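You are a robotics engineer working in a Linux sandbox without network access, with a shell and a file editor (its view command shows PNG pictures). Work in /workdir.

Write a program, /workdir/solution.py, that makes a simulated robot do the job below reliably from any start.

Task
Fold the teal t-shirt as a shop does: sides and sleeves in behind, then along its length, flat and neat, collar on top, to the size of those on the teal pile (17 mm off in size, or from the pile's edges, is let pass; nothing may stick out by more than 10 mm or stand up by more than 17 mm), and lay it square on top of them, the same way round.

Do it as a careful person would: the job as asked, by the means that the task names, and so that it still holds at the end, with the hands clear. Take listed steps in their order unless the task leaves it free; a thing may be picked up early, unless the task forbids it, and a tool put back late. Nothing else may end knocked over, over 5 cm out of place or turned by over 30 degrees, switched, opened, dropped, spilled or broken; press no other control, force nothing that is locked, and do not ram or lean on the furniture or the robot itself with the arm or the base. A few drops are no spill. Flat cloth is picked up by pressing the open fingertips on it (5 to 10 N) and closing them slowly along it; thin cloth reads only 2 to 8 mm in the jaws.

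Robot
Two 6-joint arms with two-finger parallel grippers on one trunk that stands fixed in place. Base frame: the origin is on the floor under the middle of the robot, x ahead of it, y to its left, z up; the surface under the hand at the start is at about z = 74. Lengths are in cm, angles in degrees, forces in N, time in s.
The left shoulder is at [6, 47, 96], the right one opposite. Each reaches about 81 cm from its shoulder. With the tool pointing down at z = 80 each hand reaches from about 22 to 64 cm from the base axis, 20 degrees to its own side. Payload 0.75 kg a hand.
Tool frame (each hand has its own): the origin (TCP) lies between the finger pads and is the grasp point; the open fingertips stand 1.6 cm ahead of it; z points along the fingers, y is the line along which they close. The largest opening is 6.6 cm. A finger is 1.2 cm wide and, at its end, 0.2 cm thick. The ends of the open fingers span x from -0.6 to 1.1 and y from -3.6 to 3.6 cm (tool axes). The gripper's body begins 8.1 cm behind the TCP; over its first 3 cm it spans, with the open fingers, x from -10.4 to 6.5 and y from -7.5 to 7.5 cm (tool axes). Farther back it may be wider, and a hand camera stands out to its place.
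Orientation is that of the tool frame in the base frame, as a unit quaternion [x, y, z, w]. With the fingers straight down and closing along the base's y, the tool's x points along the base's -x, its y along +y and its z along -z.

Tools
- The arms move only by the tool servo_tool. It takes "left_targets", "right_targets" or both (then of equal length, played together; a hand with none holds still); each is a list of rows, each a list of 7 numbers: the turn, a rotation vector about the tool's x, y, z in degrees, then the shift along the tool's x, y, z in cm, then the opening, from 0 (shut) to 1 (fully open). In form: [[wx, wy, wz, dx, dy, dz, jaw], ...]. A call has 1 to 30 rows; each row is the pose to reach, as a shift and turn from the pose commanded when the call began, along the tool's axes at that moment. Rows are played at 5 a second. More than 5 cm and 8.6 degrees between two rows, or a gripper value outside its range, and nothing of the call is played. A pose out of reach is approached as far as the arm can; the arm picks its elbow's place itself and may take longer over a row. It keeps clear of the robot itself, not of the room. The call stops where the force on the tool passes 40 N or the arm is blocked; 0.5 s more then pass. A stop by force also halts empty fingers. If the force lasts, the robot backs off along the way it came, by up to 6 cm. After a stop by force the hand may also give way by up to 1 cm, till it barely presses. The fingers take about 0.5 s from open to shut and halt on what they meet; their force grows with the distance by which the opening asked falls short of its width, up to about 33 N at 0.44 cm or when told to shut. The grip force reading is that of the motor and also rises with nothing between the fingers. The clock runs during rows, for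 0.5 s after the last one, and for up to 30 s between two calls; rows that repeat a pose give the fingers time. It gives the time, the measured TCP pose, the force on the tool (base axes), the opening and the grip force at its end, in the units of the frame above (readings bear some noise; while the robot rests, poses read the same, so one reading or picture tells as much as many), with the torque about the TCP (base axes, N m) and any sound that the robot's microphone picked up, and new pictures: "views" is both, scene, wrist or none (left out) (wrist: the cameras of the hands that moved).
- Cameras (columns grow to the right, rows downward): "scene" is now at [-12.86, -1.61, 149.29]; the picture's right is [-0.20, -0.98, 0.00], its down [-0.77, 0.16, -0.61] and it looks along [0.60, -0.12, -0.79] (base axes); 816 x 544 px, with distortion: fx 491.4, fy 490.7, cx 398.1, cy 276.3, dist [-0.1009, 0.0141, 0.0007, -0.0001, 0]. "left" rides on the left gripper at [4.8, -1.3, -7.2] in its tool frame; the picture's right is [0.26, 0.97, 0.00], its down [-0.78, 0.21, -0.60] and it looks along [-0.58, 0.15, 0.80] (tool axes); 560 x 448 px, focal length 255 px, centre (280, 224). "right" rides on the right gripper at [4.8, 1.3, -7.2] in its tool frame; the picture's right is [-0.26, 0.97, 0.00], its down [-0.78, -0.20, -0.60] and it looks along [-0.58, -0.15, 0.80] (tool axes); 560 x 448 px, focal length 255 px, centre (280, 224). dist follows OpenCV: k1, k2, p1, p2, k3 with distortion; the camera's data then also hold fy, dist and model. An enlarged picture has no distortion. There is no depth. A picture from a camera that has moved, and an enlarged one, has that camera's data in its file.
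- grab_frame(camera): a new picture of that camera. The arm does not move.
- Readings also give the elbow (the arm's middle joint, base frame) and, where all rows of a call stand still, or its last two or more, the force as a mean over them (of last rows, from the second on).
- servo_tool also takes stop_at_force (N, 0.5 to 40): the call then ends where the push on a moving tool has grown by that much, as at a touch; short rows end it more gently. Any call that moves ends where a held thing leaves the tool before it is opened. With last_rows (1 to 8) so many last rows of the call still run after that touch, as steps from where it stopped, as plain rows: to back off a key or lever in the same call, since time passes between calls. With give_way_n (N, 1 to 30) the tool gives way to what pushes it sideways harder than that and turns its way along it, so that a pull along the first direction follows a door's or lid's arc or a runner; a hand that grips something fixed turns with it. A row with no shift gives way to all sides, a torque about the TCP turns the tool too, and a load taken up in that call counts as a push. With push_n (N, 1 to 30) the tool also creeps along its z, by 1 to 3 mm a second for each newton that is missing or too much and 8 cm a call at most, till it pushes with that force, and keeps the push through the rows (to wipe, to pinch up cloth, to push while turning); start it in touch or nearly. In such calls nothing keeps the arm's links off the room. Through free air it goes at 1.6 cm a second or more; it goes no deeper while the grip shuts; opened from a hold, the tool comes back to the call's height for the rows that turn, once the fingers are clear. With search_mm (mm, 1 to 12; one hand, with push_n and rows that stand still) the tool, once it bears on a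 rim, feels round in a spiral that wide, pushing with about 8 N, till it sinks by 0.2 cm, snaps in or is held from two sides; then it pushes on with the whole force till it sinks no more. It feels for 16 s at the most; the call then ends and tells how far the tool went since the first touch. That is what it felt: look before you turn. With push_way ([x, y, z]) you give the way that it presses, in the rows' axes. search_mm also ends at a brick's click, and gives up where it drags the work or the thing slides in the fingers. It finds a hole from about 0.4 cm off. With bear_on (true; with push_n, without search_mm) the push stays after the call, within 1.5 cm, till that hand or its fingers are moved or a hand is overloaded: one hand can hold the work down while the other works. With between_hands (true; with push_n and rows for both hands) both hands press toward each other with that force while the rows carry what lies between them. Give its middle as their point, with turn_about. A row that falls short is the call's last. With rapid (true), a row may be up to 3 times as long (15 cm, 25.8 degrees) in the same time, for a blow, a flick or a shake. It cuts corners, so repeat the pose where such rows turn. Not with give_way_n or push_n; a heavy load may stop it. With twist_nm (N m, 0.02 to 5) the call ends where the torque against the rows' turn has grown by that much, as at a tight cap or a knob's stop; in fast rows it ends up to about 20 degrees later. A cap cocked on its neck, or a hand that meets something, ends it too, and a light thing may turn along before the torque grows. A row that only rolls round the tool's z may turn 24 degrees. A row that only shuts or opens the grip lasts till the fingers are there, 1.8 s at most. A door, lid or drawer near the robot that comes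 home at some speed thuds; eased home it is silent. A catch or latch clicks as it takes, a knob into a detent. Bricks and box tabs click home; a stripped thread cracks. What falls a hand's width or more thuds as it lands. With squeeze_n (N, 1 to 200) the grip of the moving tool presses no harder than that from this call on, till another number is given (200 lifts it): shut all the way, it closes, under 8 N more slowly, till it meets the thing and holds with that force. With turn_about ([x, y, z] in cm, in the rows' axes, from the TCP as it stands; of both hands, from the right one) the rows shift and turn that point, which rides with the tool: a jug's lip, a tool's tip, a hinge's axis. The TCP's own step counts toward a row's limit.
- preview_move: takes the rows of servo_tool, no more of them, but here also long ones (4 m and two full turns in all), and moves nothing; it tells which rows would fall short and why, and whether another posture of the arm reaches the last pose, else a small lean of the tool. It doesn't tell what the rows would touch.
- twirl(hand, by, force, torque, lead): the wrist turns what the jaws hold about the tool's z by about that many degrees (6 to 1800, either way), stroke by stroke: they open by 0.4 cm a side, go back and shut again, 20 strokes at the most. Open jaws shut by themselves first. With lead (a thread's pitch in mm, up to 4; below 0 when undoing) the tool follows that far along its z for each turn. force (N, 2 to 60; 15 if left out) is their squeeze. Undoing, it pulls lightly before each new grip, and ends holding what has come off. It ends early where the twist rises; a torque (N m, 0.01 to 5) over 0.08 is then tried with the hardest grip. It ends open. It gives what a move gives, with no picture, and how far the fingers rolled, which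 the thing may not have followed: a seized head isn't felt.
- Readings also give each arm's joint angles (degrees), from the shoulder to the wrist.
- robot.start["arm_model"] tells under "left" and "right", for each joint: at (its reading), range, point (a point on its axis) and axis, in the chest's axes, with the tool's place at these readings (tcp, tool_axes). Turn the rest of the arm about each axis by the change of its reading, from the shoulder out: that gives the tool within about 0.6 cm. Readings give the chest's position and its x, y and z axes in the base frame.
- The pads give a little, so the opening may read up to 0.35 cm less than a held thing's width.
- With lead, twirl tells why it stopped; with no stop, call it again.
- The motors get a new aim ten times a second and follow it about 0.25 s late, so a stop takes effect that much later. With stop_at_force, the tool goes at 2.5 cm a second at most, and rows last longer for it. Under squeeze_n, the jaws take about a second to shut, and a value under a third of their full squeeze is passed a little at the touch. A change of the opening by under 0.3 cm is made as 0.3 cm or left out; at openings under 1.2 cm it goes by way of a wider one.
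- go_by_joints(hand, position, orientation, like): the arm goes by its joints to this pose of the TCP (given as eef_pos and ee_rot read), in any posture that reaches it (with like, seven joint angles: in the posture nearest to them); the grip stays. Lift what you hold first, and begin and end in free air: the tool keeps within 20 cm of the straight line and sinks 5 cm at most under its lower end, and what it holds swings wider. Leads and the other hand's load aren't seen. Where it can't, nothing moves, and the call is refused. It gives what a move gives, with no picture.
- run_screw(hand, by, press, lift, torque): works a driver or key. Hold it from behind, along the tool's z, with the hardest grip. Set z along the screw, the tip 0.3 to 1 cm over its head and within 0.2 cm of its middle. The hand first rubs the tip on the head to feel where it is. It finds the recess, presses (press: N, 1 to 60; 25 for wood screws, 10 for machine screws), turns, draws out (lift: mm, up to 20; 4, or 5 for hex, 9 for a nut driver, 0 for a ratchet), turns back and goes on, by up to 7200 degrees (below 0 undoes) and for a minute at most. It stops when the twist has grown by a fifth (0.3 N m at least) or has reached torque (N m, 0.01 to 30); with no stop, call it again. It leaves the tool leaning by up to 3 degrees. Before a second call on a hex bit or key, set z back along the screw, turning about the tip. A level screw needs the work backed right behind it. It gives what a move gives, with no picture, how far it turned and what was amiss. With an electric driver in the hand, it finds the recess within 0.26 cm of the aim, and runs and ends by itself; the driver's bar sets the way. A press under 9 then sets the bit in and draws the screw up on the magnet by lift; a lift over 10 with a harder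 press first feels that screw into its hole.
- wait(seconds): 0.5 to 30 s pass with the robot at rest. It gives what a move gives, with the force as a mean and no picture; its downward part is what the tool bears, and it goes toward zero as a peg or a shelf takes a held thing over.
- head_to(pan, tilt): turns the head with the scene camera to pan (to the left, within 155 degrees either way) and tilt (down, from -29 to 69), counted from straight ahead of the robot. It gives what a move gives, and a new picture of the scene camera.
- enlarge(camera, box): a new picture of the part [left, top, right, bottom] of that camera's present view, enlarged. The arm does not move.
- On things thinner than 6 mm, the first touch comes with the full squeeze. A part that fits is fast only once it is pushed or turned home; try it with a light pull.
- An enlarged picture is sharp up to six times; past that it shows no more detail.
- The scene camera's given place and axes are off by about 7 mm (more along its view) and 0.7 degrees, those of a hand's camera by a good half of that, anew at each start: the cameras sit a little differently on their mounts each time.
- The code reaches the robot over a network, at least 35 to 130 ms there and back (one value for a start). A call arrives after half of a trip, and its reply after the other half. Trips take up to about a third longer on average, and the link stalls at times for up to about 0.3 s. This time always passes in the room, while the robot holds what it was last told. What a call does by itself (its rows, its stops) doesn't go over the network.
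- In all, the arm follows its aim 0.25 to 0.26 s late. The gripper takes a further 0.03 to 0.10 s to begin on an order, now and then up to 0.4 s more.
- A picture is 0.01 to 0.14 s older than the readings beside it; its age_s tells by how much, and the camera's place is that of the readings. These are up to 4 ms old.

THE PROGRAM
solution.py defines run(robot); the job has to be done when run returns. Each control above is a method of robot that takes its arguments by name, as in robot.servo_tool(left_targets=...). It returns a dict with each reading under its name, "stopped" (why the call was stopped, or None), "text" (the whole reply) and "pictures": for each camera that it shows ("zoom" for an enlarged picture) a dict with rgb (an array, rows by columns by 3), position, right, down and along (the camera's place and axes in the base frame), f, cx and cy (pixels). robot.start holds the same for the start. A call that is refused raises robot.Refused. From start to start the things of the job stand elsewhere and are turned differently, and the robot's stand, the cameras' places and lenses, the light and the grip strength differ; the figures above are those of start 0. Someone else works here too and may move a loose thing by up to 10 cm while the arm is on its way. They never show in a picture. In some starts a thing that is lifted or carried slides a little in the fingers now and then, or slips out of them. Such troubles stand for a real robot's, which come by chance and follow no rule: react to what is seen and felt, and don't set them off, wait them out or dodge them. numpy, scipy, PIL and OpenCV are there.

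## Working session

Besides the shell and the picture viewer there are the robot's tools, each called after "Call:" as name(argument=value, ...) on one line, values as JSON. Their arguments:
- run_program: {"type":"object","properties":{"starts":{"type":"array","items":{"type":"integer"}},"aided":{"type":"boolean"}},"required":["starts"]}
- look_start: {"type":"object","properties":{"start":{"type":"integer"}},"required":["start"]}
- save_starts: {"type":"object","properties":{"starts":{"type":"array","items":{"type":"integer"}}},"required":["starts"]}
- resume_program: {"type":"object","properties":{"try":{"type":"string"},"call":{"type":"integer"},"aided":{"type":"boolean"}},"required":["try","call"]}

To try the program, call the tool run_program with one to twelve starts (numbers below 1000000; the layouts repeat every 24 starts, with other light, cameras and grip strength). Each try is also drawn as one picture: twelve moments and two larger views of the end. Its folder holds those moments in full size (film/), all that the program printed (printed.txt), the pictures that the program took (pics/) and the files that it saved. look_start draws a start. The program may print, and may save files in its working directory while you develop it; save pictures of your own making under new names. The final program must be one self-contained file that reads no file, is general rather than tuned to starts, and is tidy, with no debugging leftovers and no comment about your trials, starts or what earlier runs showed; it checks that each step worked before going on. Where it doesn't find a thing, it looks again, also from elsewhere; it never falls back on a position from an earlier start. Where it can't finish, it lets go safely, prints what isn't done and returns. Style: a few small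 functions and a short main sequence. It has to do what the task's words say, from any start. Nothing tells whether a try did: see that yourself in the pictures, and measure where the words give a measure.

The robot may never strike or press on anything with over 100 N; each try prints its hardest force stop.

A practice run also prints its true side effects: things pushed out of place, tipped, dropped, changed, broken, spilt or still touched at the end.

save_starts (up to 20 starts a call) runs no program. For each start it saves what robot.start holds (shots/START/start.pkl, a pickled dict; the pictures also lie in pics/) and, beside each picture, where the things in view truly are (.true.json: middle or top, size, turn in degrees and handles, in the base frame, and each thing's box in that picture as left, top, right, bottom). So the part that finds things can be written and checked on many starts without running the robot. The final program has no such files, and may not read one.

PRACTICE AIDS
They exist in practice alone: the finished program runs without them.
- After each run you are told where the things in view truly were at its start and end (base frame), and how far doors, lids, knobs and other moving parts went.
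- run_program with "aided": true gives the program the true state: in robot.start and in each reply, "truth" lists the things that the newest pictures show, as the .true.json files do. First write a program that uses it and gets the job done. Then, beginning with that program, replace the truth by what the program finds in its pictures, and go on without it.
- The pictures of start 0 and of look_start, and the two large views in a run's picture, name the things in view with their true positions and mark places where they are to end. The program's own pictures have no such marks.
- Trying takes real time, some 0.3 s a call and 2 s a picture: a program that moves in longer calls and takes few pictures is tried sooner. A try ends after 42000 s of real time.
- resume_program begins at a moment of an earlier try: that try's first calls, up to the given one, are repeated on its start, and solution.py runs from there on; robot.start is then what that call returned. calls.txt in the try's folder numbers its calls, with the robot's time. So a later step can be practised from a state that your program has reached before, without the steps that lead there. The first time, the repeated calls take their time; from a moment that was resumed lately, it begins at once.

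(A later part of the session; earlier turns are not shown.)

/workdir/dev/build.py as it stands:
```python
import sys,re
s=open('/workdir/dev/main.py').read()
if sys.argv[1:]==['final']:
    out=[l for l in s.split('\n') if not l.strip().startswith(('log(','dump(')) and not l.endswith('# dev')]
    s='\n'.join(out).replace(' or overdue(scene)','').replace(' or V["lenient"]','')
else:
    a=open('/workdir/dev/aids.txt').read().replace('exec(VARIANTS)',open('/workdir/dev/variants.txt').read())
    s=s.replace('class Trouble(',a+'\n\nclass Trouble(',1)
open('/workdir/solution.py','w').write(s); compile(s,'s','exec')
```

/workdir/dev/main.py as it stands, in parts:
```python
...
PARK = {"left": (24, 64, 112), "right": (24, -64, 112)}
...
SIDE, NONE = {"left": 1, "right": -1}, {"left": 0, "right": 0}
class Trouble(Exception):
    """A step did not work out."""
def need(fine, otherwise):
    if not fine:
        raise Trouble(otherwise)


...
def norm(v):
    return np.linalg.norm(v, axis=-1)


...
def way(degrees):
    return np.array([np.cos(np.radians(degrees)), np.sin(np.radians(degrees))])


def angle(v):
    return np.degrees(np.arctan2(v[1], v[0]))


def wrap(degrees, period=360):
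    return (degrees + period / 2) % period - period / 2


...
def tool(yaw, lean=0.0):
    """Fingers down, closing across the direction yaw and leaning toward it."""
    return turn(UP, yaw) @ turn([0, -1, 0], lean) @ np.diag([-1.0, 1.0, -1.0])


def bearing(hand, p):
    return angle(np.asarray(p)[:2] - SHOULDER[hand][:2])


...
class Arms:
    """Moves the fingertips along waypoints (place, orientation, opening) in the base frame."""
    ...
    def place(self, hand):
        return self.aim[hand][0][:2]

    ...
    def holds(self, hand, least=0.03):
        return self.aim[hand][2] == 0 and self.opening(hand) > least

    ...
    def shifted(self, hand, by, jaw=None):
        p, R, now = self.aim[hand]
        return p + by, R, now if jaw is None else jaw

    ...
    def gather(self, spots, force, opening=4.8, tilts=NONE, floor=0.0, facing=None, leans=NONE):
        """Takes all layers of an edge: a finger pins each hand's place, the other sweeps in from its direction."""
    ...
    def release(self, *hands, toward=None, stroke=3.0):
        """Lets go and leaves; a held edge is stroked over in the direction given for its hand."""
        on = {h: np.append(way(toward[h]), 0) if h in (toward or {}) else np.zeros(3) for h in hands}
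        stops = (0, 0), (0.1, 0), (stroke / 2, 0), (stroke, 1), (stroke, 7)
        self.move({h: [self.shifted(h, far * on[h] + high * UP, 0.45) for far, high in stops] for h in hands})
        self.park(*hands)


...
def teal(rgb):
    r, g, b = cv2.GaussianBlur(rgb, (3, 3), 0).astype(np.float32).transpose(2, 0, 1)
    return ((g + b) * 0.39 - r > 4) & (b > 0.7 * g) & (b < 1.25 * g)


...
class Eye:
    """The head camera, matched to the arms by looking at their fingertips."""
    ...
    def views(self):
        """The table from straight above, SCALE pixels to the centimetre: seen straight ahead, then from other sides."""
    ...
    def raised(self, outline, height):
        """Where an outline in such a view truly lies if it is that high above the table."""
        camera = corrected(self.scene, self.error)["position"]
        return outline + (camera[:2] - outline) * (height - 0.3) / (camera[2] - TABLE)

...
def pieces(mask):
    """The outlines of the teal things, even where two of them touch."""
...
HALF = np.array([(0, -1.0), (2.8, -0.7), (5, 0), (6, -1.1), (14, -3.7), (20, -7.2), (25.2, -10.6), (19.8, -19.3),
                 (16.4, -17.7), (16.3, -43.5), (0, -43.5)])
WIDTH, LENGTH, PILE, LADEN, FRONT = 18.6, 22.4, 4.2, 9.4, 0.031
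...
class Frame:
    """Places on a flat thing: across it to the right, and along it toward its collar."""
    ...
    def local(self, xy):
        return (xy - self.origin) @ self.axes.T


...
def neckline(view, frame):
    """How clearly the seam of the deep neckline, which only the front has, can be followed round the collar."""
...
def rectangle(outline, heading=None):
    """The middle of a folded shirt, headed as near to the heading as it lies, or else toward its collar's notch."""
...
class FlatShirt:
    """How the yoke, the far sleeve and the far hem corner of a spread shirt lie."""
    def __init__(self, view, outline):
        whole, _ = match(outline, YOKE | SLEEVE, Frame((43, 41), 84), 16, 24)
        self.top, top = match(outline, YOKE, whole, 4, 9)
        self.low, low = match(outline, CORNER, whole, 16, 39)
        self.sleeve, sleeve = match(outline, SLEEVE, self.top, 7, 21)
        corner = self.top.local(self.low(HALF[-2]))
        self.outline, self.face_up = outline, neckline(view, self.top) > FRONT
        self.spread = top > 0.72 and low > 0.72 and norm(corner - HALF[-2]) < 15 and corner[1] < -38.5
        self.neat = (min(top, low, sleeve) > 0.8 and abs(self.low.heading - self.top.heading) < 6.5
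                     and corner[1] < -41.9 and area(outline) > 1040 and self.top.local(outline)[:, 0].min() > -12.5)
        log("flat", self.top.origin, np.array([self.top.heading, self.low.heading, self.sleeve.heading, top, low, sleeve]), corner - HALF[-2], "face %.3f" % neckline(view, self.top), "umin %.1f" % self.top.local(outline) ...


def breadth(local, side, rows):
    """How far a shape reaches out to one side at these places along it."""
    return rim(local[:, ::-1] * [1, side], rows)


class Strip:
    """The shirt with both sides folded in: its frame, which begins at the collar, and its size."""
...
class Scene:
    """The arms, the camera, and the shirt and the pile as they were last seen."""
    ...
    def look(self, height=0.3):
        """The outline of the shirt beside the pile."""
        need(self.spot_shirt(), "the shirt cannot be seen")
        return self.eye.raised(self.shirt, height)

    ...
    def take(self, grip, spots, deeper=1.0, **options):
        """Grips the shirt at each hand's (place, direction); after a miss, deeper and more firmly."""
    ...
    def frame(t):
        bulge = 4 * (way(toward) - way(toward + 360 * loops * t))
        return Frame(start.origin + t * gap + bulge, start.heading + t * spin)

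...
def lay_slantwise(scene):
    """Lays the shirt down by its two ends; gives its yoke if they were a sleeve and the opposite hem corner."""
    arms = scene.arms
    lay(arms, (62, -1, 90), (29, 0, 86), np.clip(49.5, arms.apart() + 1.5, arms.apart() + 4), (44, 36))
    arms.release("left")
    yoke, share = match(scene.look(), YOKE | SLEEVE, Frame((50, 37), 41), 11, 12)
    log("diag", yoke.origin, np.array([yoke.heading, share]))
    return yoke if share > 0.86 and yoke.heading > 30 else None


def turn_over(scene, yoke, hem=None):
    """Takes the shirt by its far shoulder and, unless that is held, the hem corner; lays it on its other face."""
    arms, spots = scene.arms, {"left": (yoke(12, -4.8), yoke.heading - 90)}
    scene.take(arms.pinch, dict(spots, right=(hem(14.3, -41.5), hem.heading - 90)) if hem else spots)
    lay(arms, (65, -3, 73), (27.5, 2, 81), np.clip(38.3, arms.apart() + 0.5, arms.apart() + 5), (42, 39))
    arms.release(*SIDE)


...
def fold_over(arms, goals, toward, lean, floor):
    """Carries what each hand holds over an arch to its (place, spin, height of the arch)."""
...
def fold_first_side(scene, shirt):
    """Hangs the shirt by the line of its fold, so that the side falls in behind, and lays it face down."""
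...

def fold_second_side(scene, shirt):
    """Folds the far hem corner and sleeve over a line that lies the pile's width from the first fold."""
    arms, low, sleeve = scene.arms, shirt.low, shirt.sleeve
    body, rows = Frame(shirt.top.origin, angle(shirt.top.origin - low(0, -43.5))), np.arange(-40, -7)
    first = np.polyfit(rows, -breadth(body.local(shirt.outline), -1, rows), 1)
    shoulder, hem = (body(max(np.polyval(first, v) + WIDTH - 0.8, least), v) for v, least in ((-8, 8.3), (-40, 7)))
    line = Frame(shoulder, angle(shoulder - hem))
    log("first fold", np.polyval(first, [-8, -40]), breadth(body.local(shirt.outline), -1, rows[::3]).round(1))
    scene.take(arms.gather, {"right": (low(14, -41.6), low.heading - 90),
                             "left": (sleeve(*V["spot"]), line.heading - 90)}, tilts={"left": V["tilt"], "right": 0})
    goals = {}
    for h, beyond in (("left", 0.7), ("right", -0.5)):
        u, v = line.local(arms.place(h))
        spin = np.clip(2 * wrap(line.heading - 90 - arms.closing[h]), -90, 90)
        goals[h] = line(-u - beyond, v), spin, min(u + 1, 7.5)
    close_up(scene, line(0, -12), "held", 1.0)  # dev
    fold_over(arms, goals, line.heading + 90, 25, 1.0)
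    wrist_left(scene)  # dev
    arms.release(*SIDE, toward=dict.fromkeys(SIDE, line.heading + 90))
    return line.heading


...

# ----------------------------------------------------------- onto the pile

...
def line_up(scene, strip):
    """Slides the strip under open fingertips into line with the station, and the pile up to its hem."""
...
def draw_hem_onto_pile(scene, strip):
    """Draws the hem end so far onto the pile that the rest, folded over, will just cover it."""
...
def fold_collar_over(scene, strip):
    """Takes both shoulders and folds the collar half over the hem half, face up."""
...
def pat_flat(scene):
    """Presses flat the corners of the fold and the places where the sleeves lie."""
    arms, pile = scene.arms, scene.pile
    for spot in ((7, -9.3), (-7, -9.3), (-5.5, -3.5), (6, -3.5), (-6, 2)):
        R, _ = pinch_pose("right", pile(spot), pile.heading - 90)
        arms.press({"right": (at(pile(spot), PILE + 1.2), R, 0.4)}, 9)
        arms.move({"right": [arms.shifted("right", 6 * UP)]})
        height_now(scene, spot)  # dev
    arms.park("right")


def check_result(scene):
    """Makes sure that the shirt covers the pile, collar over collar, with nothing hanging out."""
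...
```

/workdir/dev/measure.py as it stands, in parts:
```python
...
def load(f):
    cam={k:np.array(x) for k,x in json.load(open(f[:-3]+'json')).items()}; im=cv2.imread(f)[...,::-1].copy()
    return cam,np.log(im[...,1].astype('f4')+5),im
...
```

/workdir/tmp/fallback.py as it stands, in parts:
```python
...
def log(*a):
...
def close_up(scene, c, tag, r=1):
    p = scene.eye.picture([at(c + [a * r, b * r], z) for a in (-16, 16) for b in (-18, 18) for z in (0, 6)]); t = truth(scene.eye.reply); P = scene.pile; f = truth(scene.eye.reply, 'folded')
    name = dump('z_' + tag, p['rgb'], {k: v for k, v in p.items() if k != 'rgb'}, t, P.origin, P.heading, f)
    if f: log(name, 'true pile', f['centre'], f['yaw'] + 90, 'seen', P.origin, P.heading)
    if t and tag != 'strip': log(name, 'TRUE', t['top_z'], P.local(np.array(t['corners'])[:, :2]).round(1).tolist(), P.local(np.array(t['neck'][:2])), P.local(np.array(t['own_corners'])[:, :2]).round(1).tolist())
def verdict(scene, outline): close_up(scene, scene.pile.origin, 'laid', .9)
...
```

```bash
cd /workdir; for d in runs/03[45]_start*; do if grep -q PAT $d/log.txt; then echo $d $(grep -E "z_laid TRUE|PAT" $d/log.txt | sed -E 's/^\[[^]]*\] //; s/[0-9]+_z_laid TRUE ([0-9.]+).*/L\1/; s/PAT //' | tr '\n' ' '); fi; done; cat dev/measure.py; sed -n 1,60p dev/ends.py
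```

```text
runs/035_start108 L83.3 (-5.5, -3.5) 83.2 (6, -3.5) 83.0 (7, -9.3) 82.2 (-7, -9.3) 82.1 (0, -9.3) 82.1 (-6, 2) 82.0 (6, 2) 82.0 (0, -3) 82.0 L82.0 L82.0 L82.0 L82.0 L82.0 L82.2
runs/035_start109 L82.1 (7, -9.3) 82.0 (-7, -9.3) 82.1 (-5.5, -3.5) 81.8 (6, -3.5) 81.7 (0, -9.3) 81.6 (-6, 2) 81.6 (6, 2) 81.6 (0, -3) 81.7 L81.7
runs/035_start110 L82.2 (-5.5, -3.5) 82.2 (6, -3.5) 81.7 (7, -9.3) 81.7 (-7, -9.3) 81.7 (0, -9.3) 81.7 (-6, 2) 81.6 (6, 2) 81.6 (0, -3) 81.6 L81.6 L81.6 L81.6 L81.6
runs/035_start111 L81.8 (7, -9.3) 81.8 (-7, -9.3) 81.7 (-5.5, -3.5) 81.5 (6, -3.5) 81.4 (0, -9.3) 81.5 (-6, 2) 81.4 (6, 2) 81.4 (0, -3) 81.4 L81.4 L81.4 L81.4 L81.4
runs/035_start112 L82.2 (-5.5, -3.5) 81.8 (6, -3.5) 81.8 (7, -9.3) 81.7 (-7, -9.3) 81.5 (0, -9.3) 81.5 (-6, 2) 81.5 (6, 2) 81.5 (0, -3) 81.5 L81.5
runs/035_start113 L82.0 (7, -9.3) 82.0 (-7, -9.3) 81.9 (-5.5, -3.5) 81.8 (6, -3.5) 81.7 (0, -9.3) 81.8 (-6, 2) 81.4 (6, 2) 81.4 (0, -3) 81.4 L81.4
runs/035_start115 L82.2 (7, -9.3) 82.0 (-7, -9.3) 81.8 (-5.5, -3.5) 81.7 (6, -3.5) 81.7 (0, -9.3) 81.7 (-6, 2) 81.4 (6, 2) 81.4 (0, -3) 81.4 L81.4 L81.4 L81.4 L81.6 L81.6
"""height maps and sizes of the finished packets from the program's own last pictures"""
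import sys,glob,json,cv2,numpy as np
sys.path.insert(0,'/workdir/dev')
import final_037 as P
from final_037 import project,Frame,norm,teal
from scipy.optimize import minimize
S=10; u,v=np.meshgrid(np.arange(-15,15,1/S),np.arange(16,-16,-1/S)); UV=np.dstack([u,v]); Z0=80.6
def load(f):
    cam={k:np.array(x) for k,x in json.load(open(f[:-3]+'json')).items()}; im=cv2.imread(f)[...,::-1].copy()
    return cam,np.log(im[...,1].astype('f4')+5),im
def warp(V,F,z,src=1,uv=UV):
    p=project(V[0],np.dstack([F(uv),uv[...,0]*0+z])).astype('f4'); return cv2.remap(V[src],p[...,0],p[...,1],cv2.INTER_CUBIC)
def hp(a,s=1.2): a=cv2.GaussianBlur(a,(0,0),s)-cv2.GaussianBlur(a,(0,0),4*s); return a/np.sqrt(cv2.GaussianBlur(a*a,(0,0),5*s)+1e-6)
def rough(V):
    xy=P.to_table(np.stack(np.meshgrid(np.arange(1360),np.arange(740)),-1)); p=project(V[0],np.dstack([xy,xy[...,0]*0+79])).astype('f4')
    o=P.outlines(teal(cv2.remap(V[2],p[...,0],p[...,1],cv2.INTER_LINEAR)),200)[0]; return o
def register(A,FA,B,guess):
    ref=hp(warp(A,FA,Z0),1.6)[80:240,80:220]; best=(-1,)
    for h in guess.heading+np.arange(-14,14.1,1):
        F=Frame(guess.origin,h); c=cv2.matchTemplate(hp(warp(B,F,Z0),1.6)[40:280,40:260],ref,cv2.TM_CCOEFF_NORMED); _,q,_,l=cv2.minMaxLoc(c)
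        if q>best[0]: best=q,Frame(F((l[0]-40)/S,-(l[1]-40)/S),h)
    return best
def job(d):
    fs=sorted(glob.glob(d+'/pics/*_zoom.png')); Vs=[]
    for f in fs[::-1]:
        V=load(f)
        if V[0]['f']>700 or abs(V[0]['right'][0])>.05: continue
        o=rough(V)
        if P.area(o)>600: break
        if not Vs or norm(o.mean(0)-Vs[0][1].mean(0))>1: Vs.insert(0,(V,o))
    A=Vs[0][0]; FA=P.rectangle(Vs[0][1],-89); Fs=[FA]
    for B,o in Vs[1:]:
        r=P.rectangle(o,0); q,F=max((register(A,FA,B,Frame(r.origin,r.heading+k)) for k in (-90,0,90)),key=lambda x:x[0]); Fs.append(F)
    zs=np.arange(77.3,84,.1); m=(abs(u)<7)&(abs(v)<8); W=[[hp(warp(B,F,z)) for z in zs] for (B,_),F in zip(Vs,Fs)]
    def pair(i,j,F=None):
        w=W[j] if F is None else [hp(warp(Vs[j][0],F,z)) for z in zs[10:55:2]]; r=W[i] if F is None else W[i][10:55:2]
        return np.array([cv2.GaussianBlur(a*b,(0,0),7) for a,b in zip(r,w)])
    for j in range(1,len(Vs)):
        F=Fs[j]; e=F.local(Vs[j][0][0]['position'][:2])-FA.local(A[0]['position'][:2]); e=e/norm(e); n=np.array([-e[1],e[0]])
        mk=lambda x:Frame(F(x[0]*n*.2),F.heading+x[1])
        x=minimize(lambda x:-pair(0,j,mk(x)).max(0)[m].mean(),[0,0],method='Nelder-Mead',options=dict(initial_simplex=[[0,0],[1,0],[0,1]],maxfev=30)).x
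        F=mk(x); 
        dz=np.median(zs[10:55:2][pair(0,j,F).argmax(0)][m])-Z0
        base=F.local(Vs[j][0][0]['position'][:2])-FA.local(A[0]['position'][:2])
        Fs[j]=F=min((Frame(F(s*base*dz/69),F.heading) for s in (-1,1)),key=lambda G:abs(np.median(zs[10:55:2][pair(0,j,G).argmax(0)][m])-Z0))
        W[j]=[hp(warp(Vs[j][0],F,z)) for z in zs]
    vol=sum(pair(i,j) for i in range(len(Vs)) for j in range(i+1,len(Vs)))
    inside=np.array([np.min([warp((B[0],np.float32(teal(B[2]))),F,z) for (B,_),F in zip(Vs,Fs)],0)>.5 for z in zs])
    vol=np.where(inside,vol,-9); H=cv2.medianBlur(zs[vol.argmax(0)].astype('f4'),5); q=vol.max(0); ok=q>.5*np.median(q[m]); ok=cv2.morphologyEx(np.uint8(ok),cv2.MORPH_OPEN,np.ones((7,7)))>0
    mm=ok&(abs(u)<9)&(abs(v)<11.5); med=np.median(H[mm]); Hs=np.where(mm,cv2.erode(np.where(mm,H,0).astype('f4'),np.ones((5,5))),0); k=np.unravel_index(Hs.argmax(),H.shape)
    hull=inside[np.argmin(abs(zs-79.6))]; rows=np.nonzero(hull.any(1))[0]; cols=np.nonzero(hull.any(0))[0]
    txt=f'{d[-12:]} views {len(Vs)} peak over median {Hs.max()-med:.1f} at ({u[k]:.0f},{v[k]:.0f}) p90 {np.percentile(H[mm],90)-med:.1f} hull {np.ptp(cols)/S:.1f} x {np.ptp(rows)/S:.1f}'
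    c=cv2.applyColorMap(np.uint8(np.clip((H-med+1.5)/3.5*255,0,255)),cv2.COLORMAP_JET); c[~ok]=0; t=warp(A,FA,80,2)[...,::-1].copy()
    cv2.drawContours(t,cv2.findContours(np.uint8(hull),cv2.RETR_EXTERNAL,cv2.CHAIN_APPROX_NONE)[0],-1,(0,0,255),1)
    cv2.putText(t,d[-8:],(3,20),0,.5,(0,0,255)); return txt,np.vstack([t,c])
if __name__=='__main__':
    from multiprocessing import Pool
    cv2.setNumThreads(1)
    res=Pool(6).map(job,sys.argv[1:]); outs=[r[1] for r in res]; print('\n'.join(r[0] for r in res))
    outs+=[outs[0]*0]*(-len(outs)%6); cv2.imwrite('/workdir/tmp/a.jpg',np.vstack([np.hstack(outs[i:i+6]) for i in range(0,len(outs),6)]))
"""crops of the last zoom of each try, enlarged"""
import sys, glob, json, numpy as np, cv2
sys.path.insert(0,'/workdir')
import solution as S
run=sys.argv[1]; idx=int(sys.argv[2]); starts=sys.argv[3:]
tiles=[]
for s in starts:
    fs=sorted(glob.glob(f'runs/{run}_start{s}/pics/*_zoom.png'))
    f=fs[idx]
    rgb=cv2.imread(f)[...,::-1].copy()
    m=S.teal(rgb).astype(np.uint8)
    m=cv2.morphologyEx(m,cv2.MORPH_OPEN,np.ones((5,5)))
    c=max(cv2.findContours(m,cv2.RETR_EXTERNAL,cv2.CHAIN_APPROX_NONE)[0],key=cv2.contourArea)
    x,y,w,h=cv2.boundingRect(c)
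    cx,cy=x+w/2,y+h/2
    M=np.array([[3,0,-3*cx+300],[0,3,-3*cy+250]],float)
    t=cv2.warpAffine(rgb,M,(600,500),flags=cv2.INTER_CUBIC)
    t=np.clip(t.astype(float)*1.25,0,255).astype(np.uint8)
    cv2.putText(t,f'{s} {f[-12:-9]}',(5,20),0,0.7,(255,0,0),2)
    tiles.append(t)
while len(tiles)%3: tiles.append(np.zeros_like(tiles[0]))
im=np.vstack([np.hstack(tiles[i:i+3]) for i in range(0,len(tiles),3)])
cv2.imwrite('tmp/a.png',im[...,::-1])
```

```bash
cd /workdir; cp dev/main.py dev/main_sleeve_exp.py; cp dev/main_037.py dev/main.py; python3 - <<'E'
s=open('dev/main.py').read()
def rep(a,b):
    global s
    assert s.count(a)==1,(s.count(a),a)
    s=s.replace(a,b)
rep('''        corner = self.top.local(self.low(HALF[-2]))
        self.outline, self.face_up = outline, neckline(view, self.top) > FRONT
        self.spread = top > 0.72 and low > 0.72 and norm(corner - HALF[-2]) < 15 and corner[1] < -38.5
        self.neat = (min(top, low, sleeve) > 0.8 and abs(self.low.heading - self.top.heading) < 6.5
''','''        corner, self.cuff = self.top.local(self.low(HALF[-2])), self.sleeve(22.2, -11.5)
        tip = np.max((outline - self.cuff) @ way(self.top.heading - 80))
        self.outline, self.face_up = outline, neckline(view, self.top) > FRONT
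        self.spread = top > 0.72 and low > 0.72 and norm(corner - HALF[-2]) < 15 and corner[1] < -38.5
        self.neat = (min(top, low, sleeve) > 0.8 and abs(self.low.heading - self.top.heading) < 6.5 and tip > 2.25
''')
rep('''"umin %.1f" % self.top.local(outline)[:, 0].min(), self.spread''','''"umin %.1f tip %.2f" % (self.top.local(outline)[:, 0].min(), tip), self.spread''')
rep('''    return yoke if share > 0.86 and yoke.heading > 30 else None
''','''    return yoke if yoke.heading > 30 and share > (0.78 if yoke.heading > 35 else 0.86) else None
''')
a=s.index('def fold_second_side'); b=s.index('# ----------------------------------------------------------- onto the pile')
s=s[:a]+'''def second_fold(shirt):
    """The line, from the shoulder toward the collar, that lies the pile's width from the first fold."""
    body, rows = Frame(shirt.top.origin, angle(shirt.top.origin - shirt.low(0, -43.5))), np.arange(-40, -7)
    first = np.polyfit(rows, -breadth(body.local(shirt.outline), -1, rows), 1)
    shoulder, hem = (body(max(np.polyval(first, v) + WIDTH - 0.8, least), v) for v, least in ((-8, 8.3), (-40, 7)))
    log("first fold", np.polyval(first, [-8, -40]), breadth(body.local(shirt.outline), -1, rows[::3]).round(1))
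    return Frame(shoulder, angle(shoulder - hem))


def take_cuff(arms, shirt):
    """Takes the far sleeve by its cuff, if that works at once: a miss rumples the sleeve."""
    arms.gather({"left": (shirt.cuff, second_fold(shirt).heading - 90)}, 7)
    if not arms.holds("left", 0.09):
        log("MISS cuff")
        arms.release("left")
    return arms.holds("left")


def fold_second_side(scene, shirt):
    """Takes the far hem corner as well, and folds that side and its sleeve over; gives the strip that is left."""
    arms, line, goals = scene.arms, second_fold(shirt), {}
    scene.take(arms.gather, {"right": (shirt.low(14, -41.6), shirt.low.heading - 90)})
    for h, beyond in (("left", 0.7), ("right", -0.5)):
        u, v = line.local(arms.place(h))
        spin = np.clip(2 * wrap(line.heading - 90 - arms.closing[h]), -90, 90)
        goals[h] = line(-u - beyond, v), spin, min(u + 1, 7.5)
    close_up(scene, line(0, -12), "held", 1.0)  # dev
    fold_over(arms, goals, line.heading + 90, 25, 1.0)
    arms.release(*SIDE, toward=dict.fromkeys(SIDE, line.heading + 90))
    strip = Strip(scene.look(0.6), line.heading)
    close_up(scene, strip.frame(0, -21), "strip", 1.35)  # dev
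    need(strip.neat, "the second side is not folded neatly")
    return strip


def fold_sides(scene):
    """Folds both sides and sleeves in behind. A shirt that lies face down, or is badly folded, is turned over first."""
    folded = False
    for _ in range(11):
        outline = scene.look()
        shirt = FlatShirt(scene.view, outline)
        need(shirt.spread, "the shirt does not lie flat")
        if shirt.face_up:
            fold_first_side(scene, shirt)
        elif folded and shirt.neat and take_cuff(scene.arms, shirt):
            return fold_second_side(scene, shirt)
        else:
            turn_over(scene, shirt.top, shirt.low)
        folded = shirt.face_up
    raise Trouble("the first side is not folded neatly")


'''+s[b:]
rep('''    for spot in ((7, -9.3), (-7, -9.3), (-5.5, -3.5), (6, -3.5), (-6, 2)):''','''    for spot in ((7, -9.3), (-7, -9.3), (-5.5, -3.5), (6, -3.5), (-6, 2), (-6.5, 6.5), (6.5, 4)):''')
rep('''"""Presses flat the corners of the fold and the places where the sleeves lie."""''','''"""Presses flat the corners of the fold, the places where the sleeves lie and those where the hands held."""''')
open('dev/main.py','w').write(s)
E
cat > dev/t_loop.txt <<'E'


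def restore(robot, tag):
    arms = Arms(robot)
    for h in SIDE:
        arms.aim[h] = np.array(PARK[h], float), tool(bearing(h, PARK[h])), 1
    scene = Scene.__new__(Scene)
    scene.arms, scene.eye, scene.height = arms, Eye(robot), PILE
    scene.eye.error = error = pickle.load(open(f'/workdir/tmp/cal_{tag}.pkl', 'rb'))
    for h, offset in (("left", error[6:9]), ("right", error[9:])):
        arms.offset[h] = offset * [1, 1, 0]
        arms.aim[h] = arms.shifted(h, arms.offset[h])
    view = next(scene.eye.views())
    found = sorted(pieces(teal(view))[:2], key=lambda o: -o[:, 1].mean())
    scene.shirt, scene.pile_outline = found
    scene.pile = rectangle(scene.eye.raised(scene.pile_outline, PILE / 2))
    scene.home = Frame((45, -30), 0)
    return scene


def run(robot):
    scene = restore(robot, '140')
    outline = scene.look()
    shirt = FlatShirt(scene.view, outline)
    try:
        if take_cuff(scene.arms, shirt):
            scene.arms.release("left")
        turn_over(scene, shirt.top, shirt.low)
        strip = line_up(scene, fold_sides(scene))
        draw_hem_onto_pile(scene, strip)
        fold_collar_over(scene, strip)
        verdict(scene, None)
        pat_flat(scene)
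        check_result(scene)
    except Trouble as t:
        log('TROUBLE', t)
E
: > dev/queue.txt; python3 dev/build.py && cat dev/t_loop.txt >> solution.py && python3 -c "compile(open('solution.py').read(),'s','exec')"
```

```text
(no output)
```

Call:
resume_program(try="037_start140", call=150, aided=true)

```text
start 140: the program ran to its end; ended at 495 s after 139 calls; force stops 0; side effects: te pile was pushed out of place; picture: runs/046_start140/film.png
truly, at the start (base frame, cm): teal t-shirt middle [46.8, -10.6, 76.2], its own corners (two of the hem, then the upper outer ends) [[41.9, -13.3, 74.3], [47.2, -10.0, 74.2], [50.5, -16.6, 74.1], [41.7, 0.6, 74.1]], the middle of its top edge [51.2, -6.8, 74.2], 22% lying open; folded teal t-shirt middle [41.0, -39.8, 77.1], turned -89.0 degrees; folded teal t-shirt middle [42.0, -39.4, 75.0], turned -91.0 degrees
truly, at the end (base frame, cm): teal t-shirt middle [37.6, -6.8, 79.4], its own corners (two of the hem, then the upper outer ends) [[45.2, -16.1, 78.7], [32.2, -16.1, 78.7], [37.7, -2.3, 78.6], [44.0, -6.6, 79.3]], the middle of its top edge [37.8, -16.6, 78.7], 29% lying open; brown carton right bottom flap middle [27.8, 85.0, 74.5], turned to -0.0 degrees (shut 90.0, open 0.0); brown carton back bottom flap middle [27.4, 88.0, 75.1], turned to 0.0 degrees (shut 90.0, open 0.0)
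truly, parts that move: brown carton right bottom flap turns from 90 (shut) to 0 (open) degrees: -0 at the start, -0 to -0 on the way, -0 at the end; brown carton back bottom flap turns from 90 (shut) to 0 (open) degrees: 0 at the start, 0 to 0 on the way, 0 at the end; brown carton right wall turns from 90 (shut) to 0 (open) degrees: 2 at the start, 2 to 2 on the way, 2 at the end; brown carton back wall turns from 90 (shut) to 0 (open) degrees: 178 at the start, 178 to 178 on the way, 178 at the end; brown carton back top flap turns from 90 (shut) to 0 (open) degrees: 0 at the start, 0 to 0 on the way, 0 at the end
```

```bash
cd /workdir; cp solution.py dev/last_dev.py; cp dev/final_037.py solution.py; grep -v "^  t=" runs/046_start140/log.txt | grep -v "pile?" | cut -c1-230; ls runs/046_start140
```

```text
[8|0] look 01_run area 1179 top_z 76.8
[9|0] flat [41.44 39.32] [89.99 91.54 97.94  1.    1.    0.97] [-0.2  -0.38] face 0.015 umin -10.7 tip 2.19 True False
[9|0] first fold [ -9.96 -10.74] [10.6 10.6 10.5 10.5 10.5 10.5 10.5 10.6 10.2 10.   9.8]
[55|290] MISS cuff
[224|306] span 38.3 37.1862167694035
[431|322] look 02_fold_sides area 1235 top_z 76.4
[432|322] flat [44.36 42.5 ] [81.11 77.83 74.34  0.98  1.    1.  ] [-1.47  0.01] face 0.070 umin -13.5 tip 2.76 True False
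[649|340] span 39.3 37.66962914119813
[908|356] look 03_fold_sides area 1089 top_z 77.1
[908|356] flat [41.   39.86] [87.73 89.22 84.95  0.98  1.    1.  ] [0.35 0.44] face 0.020 umin -9.2 tip 2.58 True True
[908|356] first fold [-8.99 -9.2 ] [8.9 9.1 9.2 9.3 9.2 9.1 9.  9.  9.  8.9 9. ]
[976|364] first fold [-8.99 -9.2 ] [8.9 9.1 9.2 9.3 9.2 9.1 9.  9.  9.  8.9 9. ]
[1164|373] 04_z_held true pile [41.6, -22.4, 77.1] -88.0 seen [ 41.89 -22.43] -87.7542474269867
[1308|383] look 05_fold_second_side area 778 top_z 77.5
[1308|383] strip [39.86 39.96] [88.85 43.45 18.63  0.74] True [7.9 8.6 9.1 9.3 9.4 9.5 9.5 9.5 9.5 9.5 9.6 9.3 9.2 9.1] [ 8.7  9.8  9.5  8.9  8.8  8.7  8.4  8.9  9.3  9.2  9.8  9.9 10.   9.4]
[1310|383] 06_z_strip top_z 77.5
[1413|396] look 07_line_up area 784 top_z 77.5
[1413|396] strip [37.99 50.57] [89.77 43.31 18.67  0.68] True [8.2 8.7 9.1 9.3 9.4 9.4 9.4 9.4 9.4 9.4 9.6 9.5 9.5 9.3] [9.7 9.6 9.3 8.9 8.8 8.7 8.6 9.2 9.5 9.3 9.8 9.9 9.9 9.2]
[1415|396] pile [ 42.16 -22.52] -90.0 off [-3.36 13.32] 1.0
[1449|409] pile [38.14 -9.55] -88.7 off [0.66 0.35] -0.3
[1451|409] 08_z_station TRUE 77.5 [[6.4, -58.3], [9.4, -17.6], [-8.9, -16.4], [-9.5, -56.9]] [ -1.19 -58.54] [[-6.5, -17.3], [5.3, -17.0], [-5.9, -47.3], [2.7, -50.5]]
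[1521|418] held at {'left': array([  6.61, -40.32]), 'right': array([ -7.05, -41.45])}
[1565|421] look 09_draw_hem_onto_pile area 681 top_z 84.0
[1565|421] tail off -0.698409284459041
[1662|429] look 10_fold_collar_over area 886 top_z 81.3
[1664|429] 11_z_drawn TRUE 81.3 [[7.5, -34.0], [9.5, 5.7], [-8.1, 6.8], [-8.3, -32.9]] [ -0.14 -34.36] [[-6.0, 6.2], [5.7, 6.3], [-5.1, -23.2], [3.6, -26.1]]
[1664|429] yoke [ -0.11 -35.93] -1.3302114672058138 1.0
[1664|429] depth {'left': np.float64(6.5), 'right': np.float64(6.25)}
[1816|439] held at {'left': array([ 6.  , -6.01]), 'right': array([-6.28, -6.84])}
[2107|452] 12_z_laid TRUE 83.3 [[9.3, -12.4], [10.1, 5.4], [-8.3, 8.1], [-8.9, -11.5]] [0.89 6.53] [[-6.8, 6.4], [6.0, 6.1], [-0.0, -7.5], [-6.2, -2.8]]
[2217|460] PAT (7, -9.3) 82.5
[2293|464] PAT (-7, -9.3) 82.4
[2365|470] PAT (-5.5, -3.5) 82.2
[2418|475] PAT (6, -3.5) 81.9
[2467|480] PAT (-6, 2) 81.7
[2534|485] PAT (-6.5, 6.5) 81.8
[2597|491] PAT (6.5, 4) 81.7
[2607|494] look 13_check_result area 517 top_z 81.7
[2611|494] 14_z_laid TRUE 81.7 [[10.0, -12.7], [10.0, 6.0], [-9.1, 7.1], [-8.5, -11.4]] [0.5  7.04] [[-6.9, 6.7], [6.1, 6.4], [0.3, -7.3], [-5.9, -2.8]]
[2611|494] check 18.293240509421892 22.946692201813192 0.060515859480716375
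01_run.pkl
01_run.png
02_fold_sides.pkl
02_fold_sides.png
03_fold_sides.pkl
03_fold_sides.png
04_z_held.pkl
04_z_held.png
05_fold_second_side.pkl
05_fold_second_side.png
06_z_strip.pkl
06_z_strip.png
07_line_up.pkl
07_line_up.png
08_z_station.pkl
08_z_station.png
09_draw_hem_onto_pile.pkl
09_draw_hem_onto_pile.png
10_fold_collar_over.pkl
10_fold_collar_over.png
11_z_drawn.pkl
11_z_drawn.png
12_z_laid.pkl
12_z_laid.png
13_check_result.pkl
13_check_result.png
14_z_laid.pkl
14_z_laid.png
calls.txt
film
film.png
log.txt
pics
printed.txt
solution.py
```

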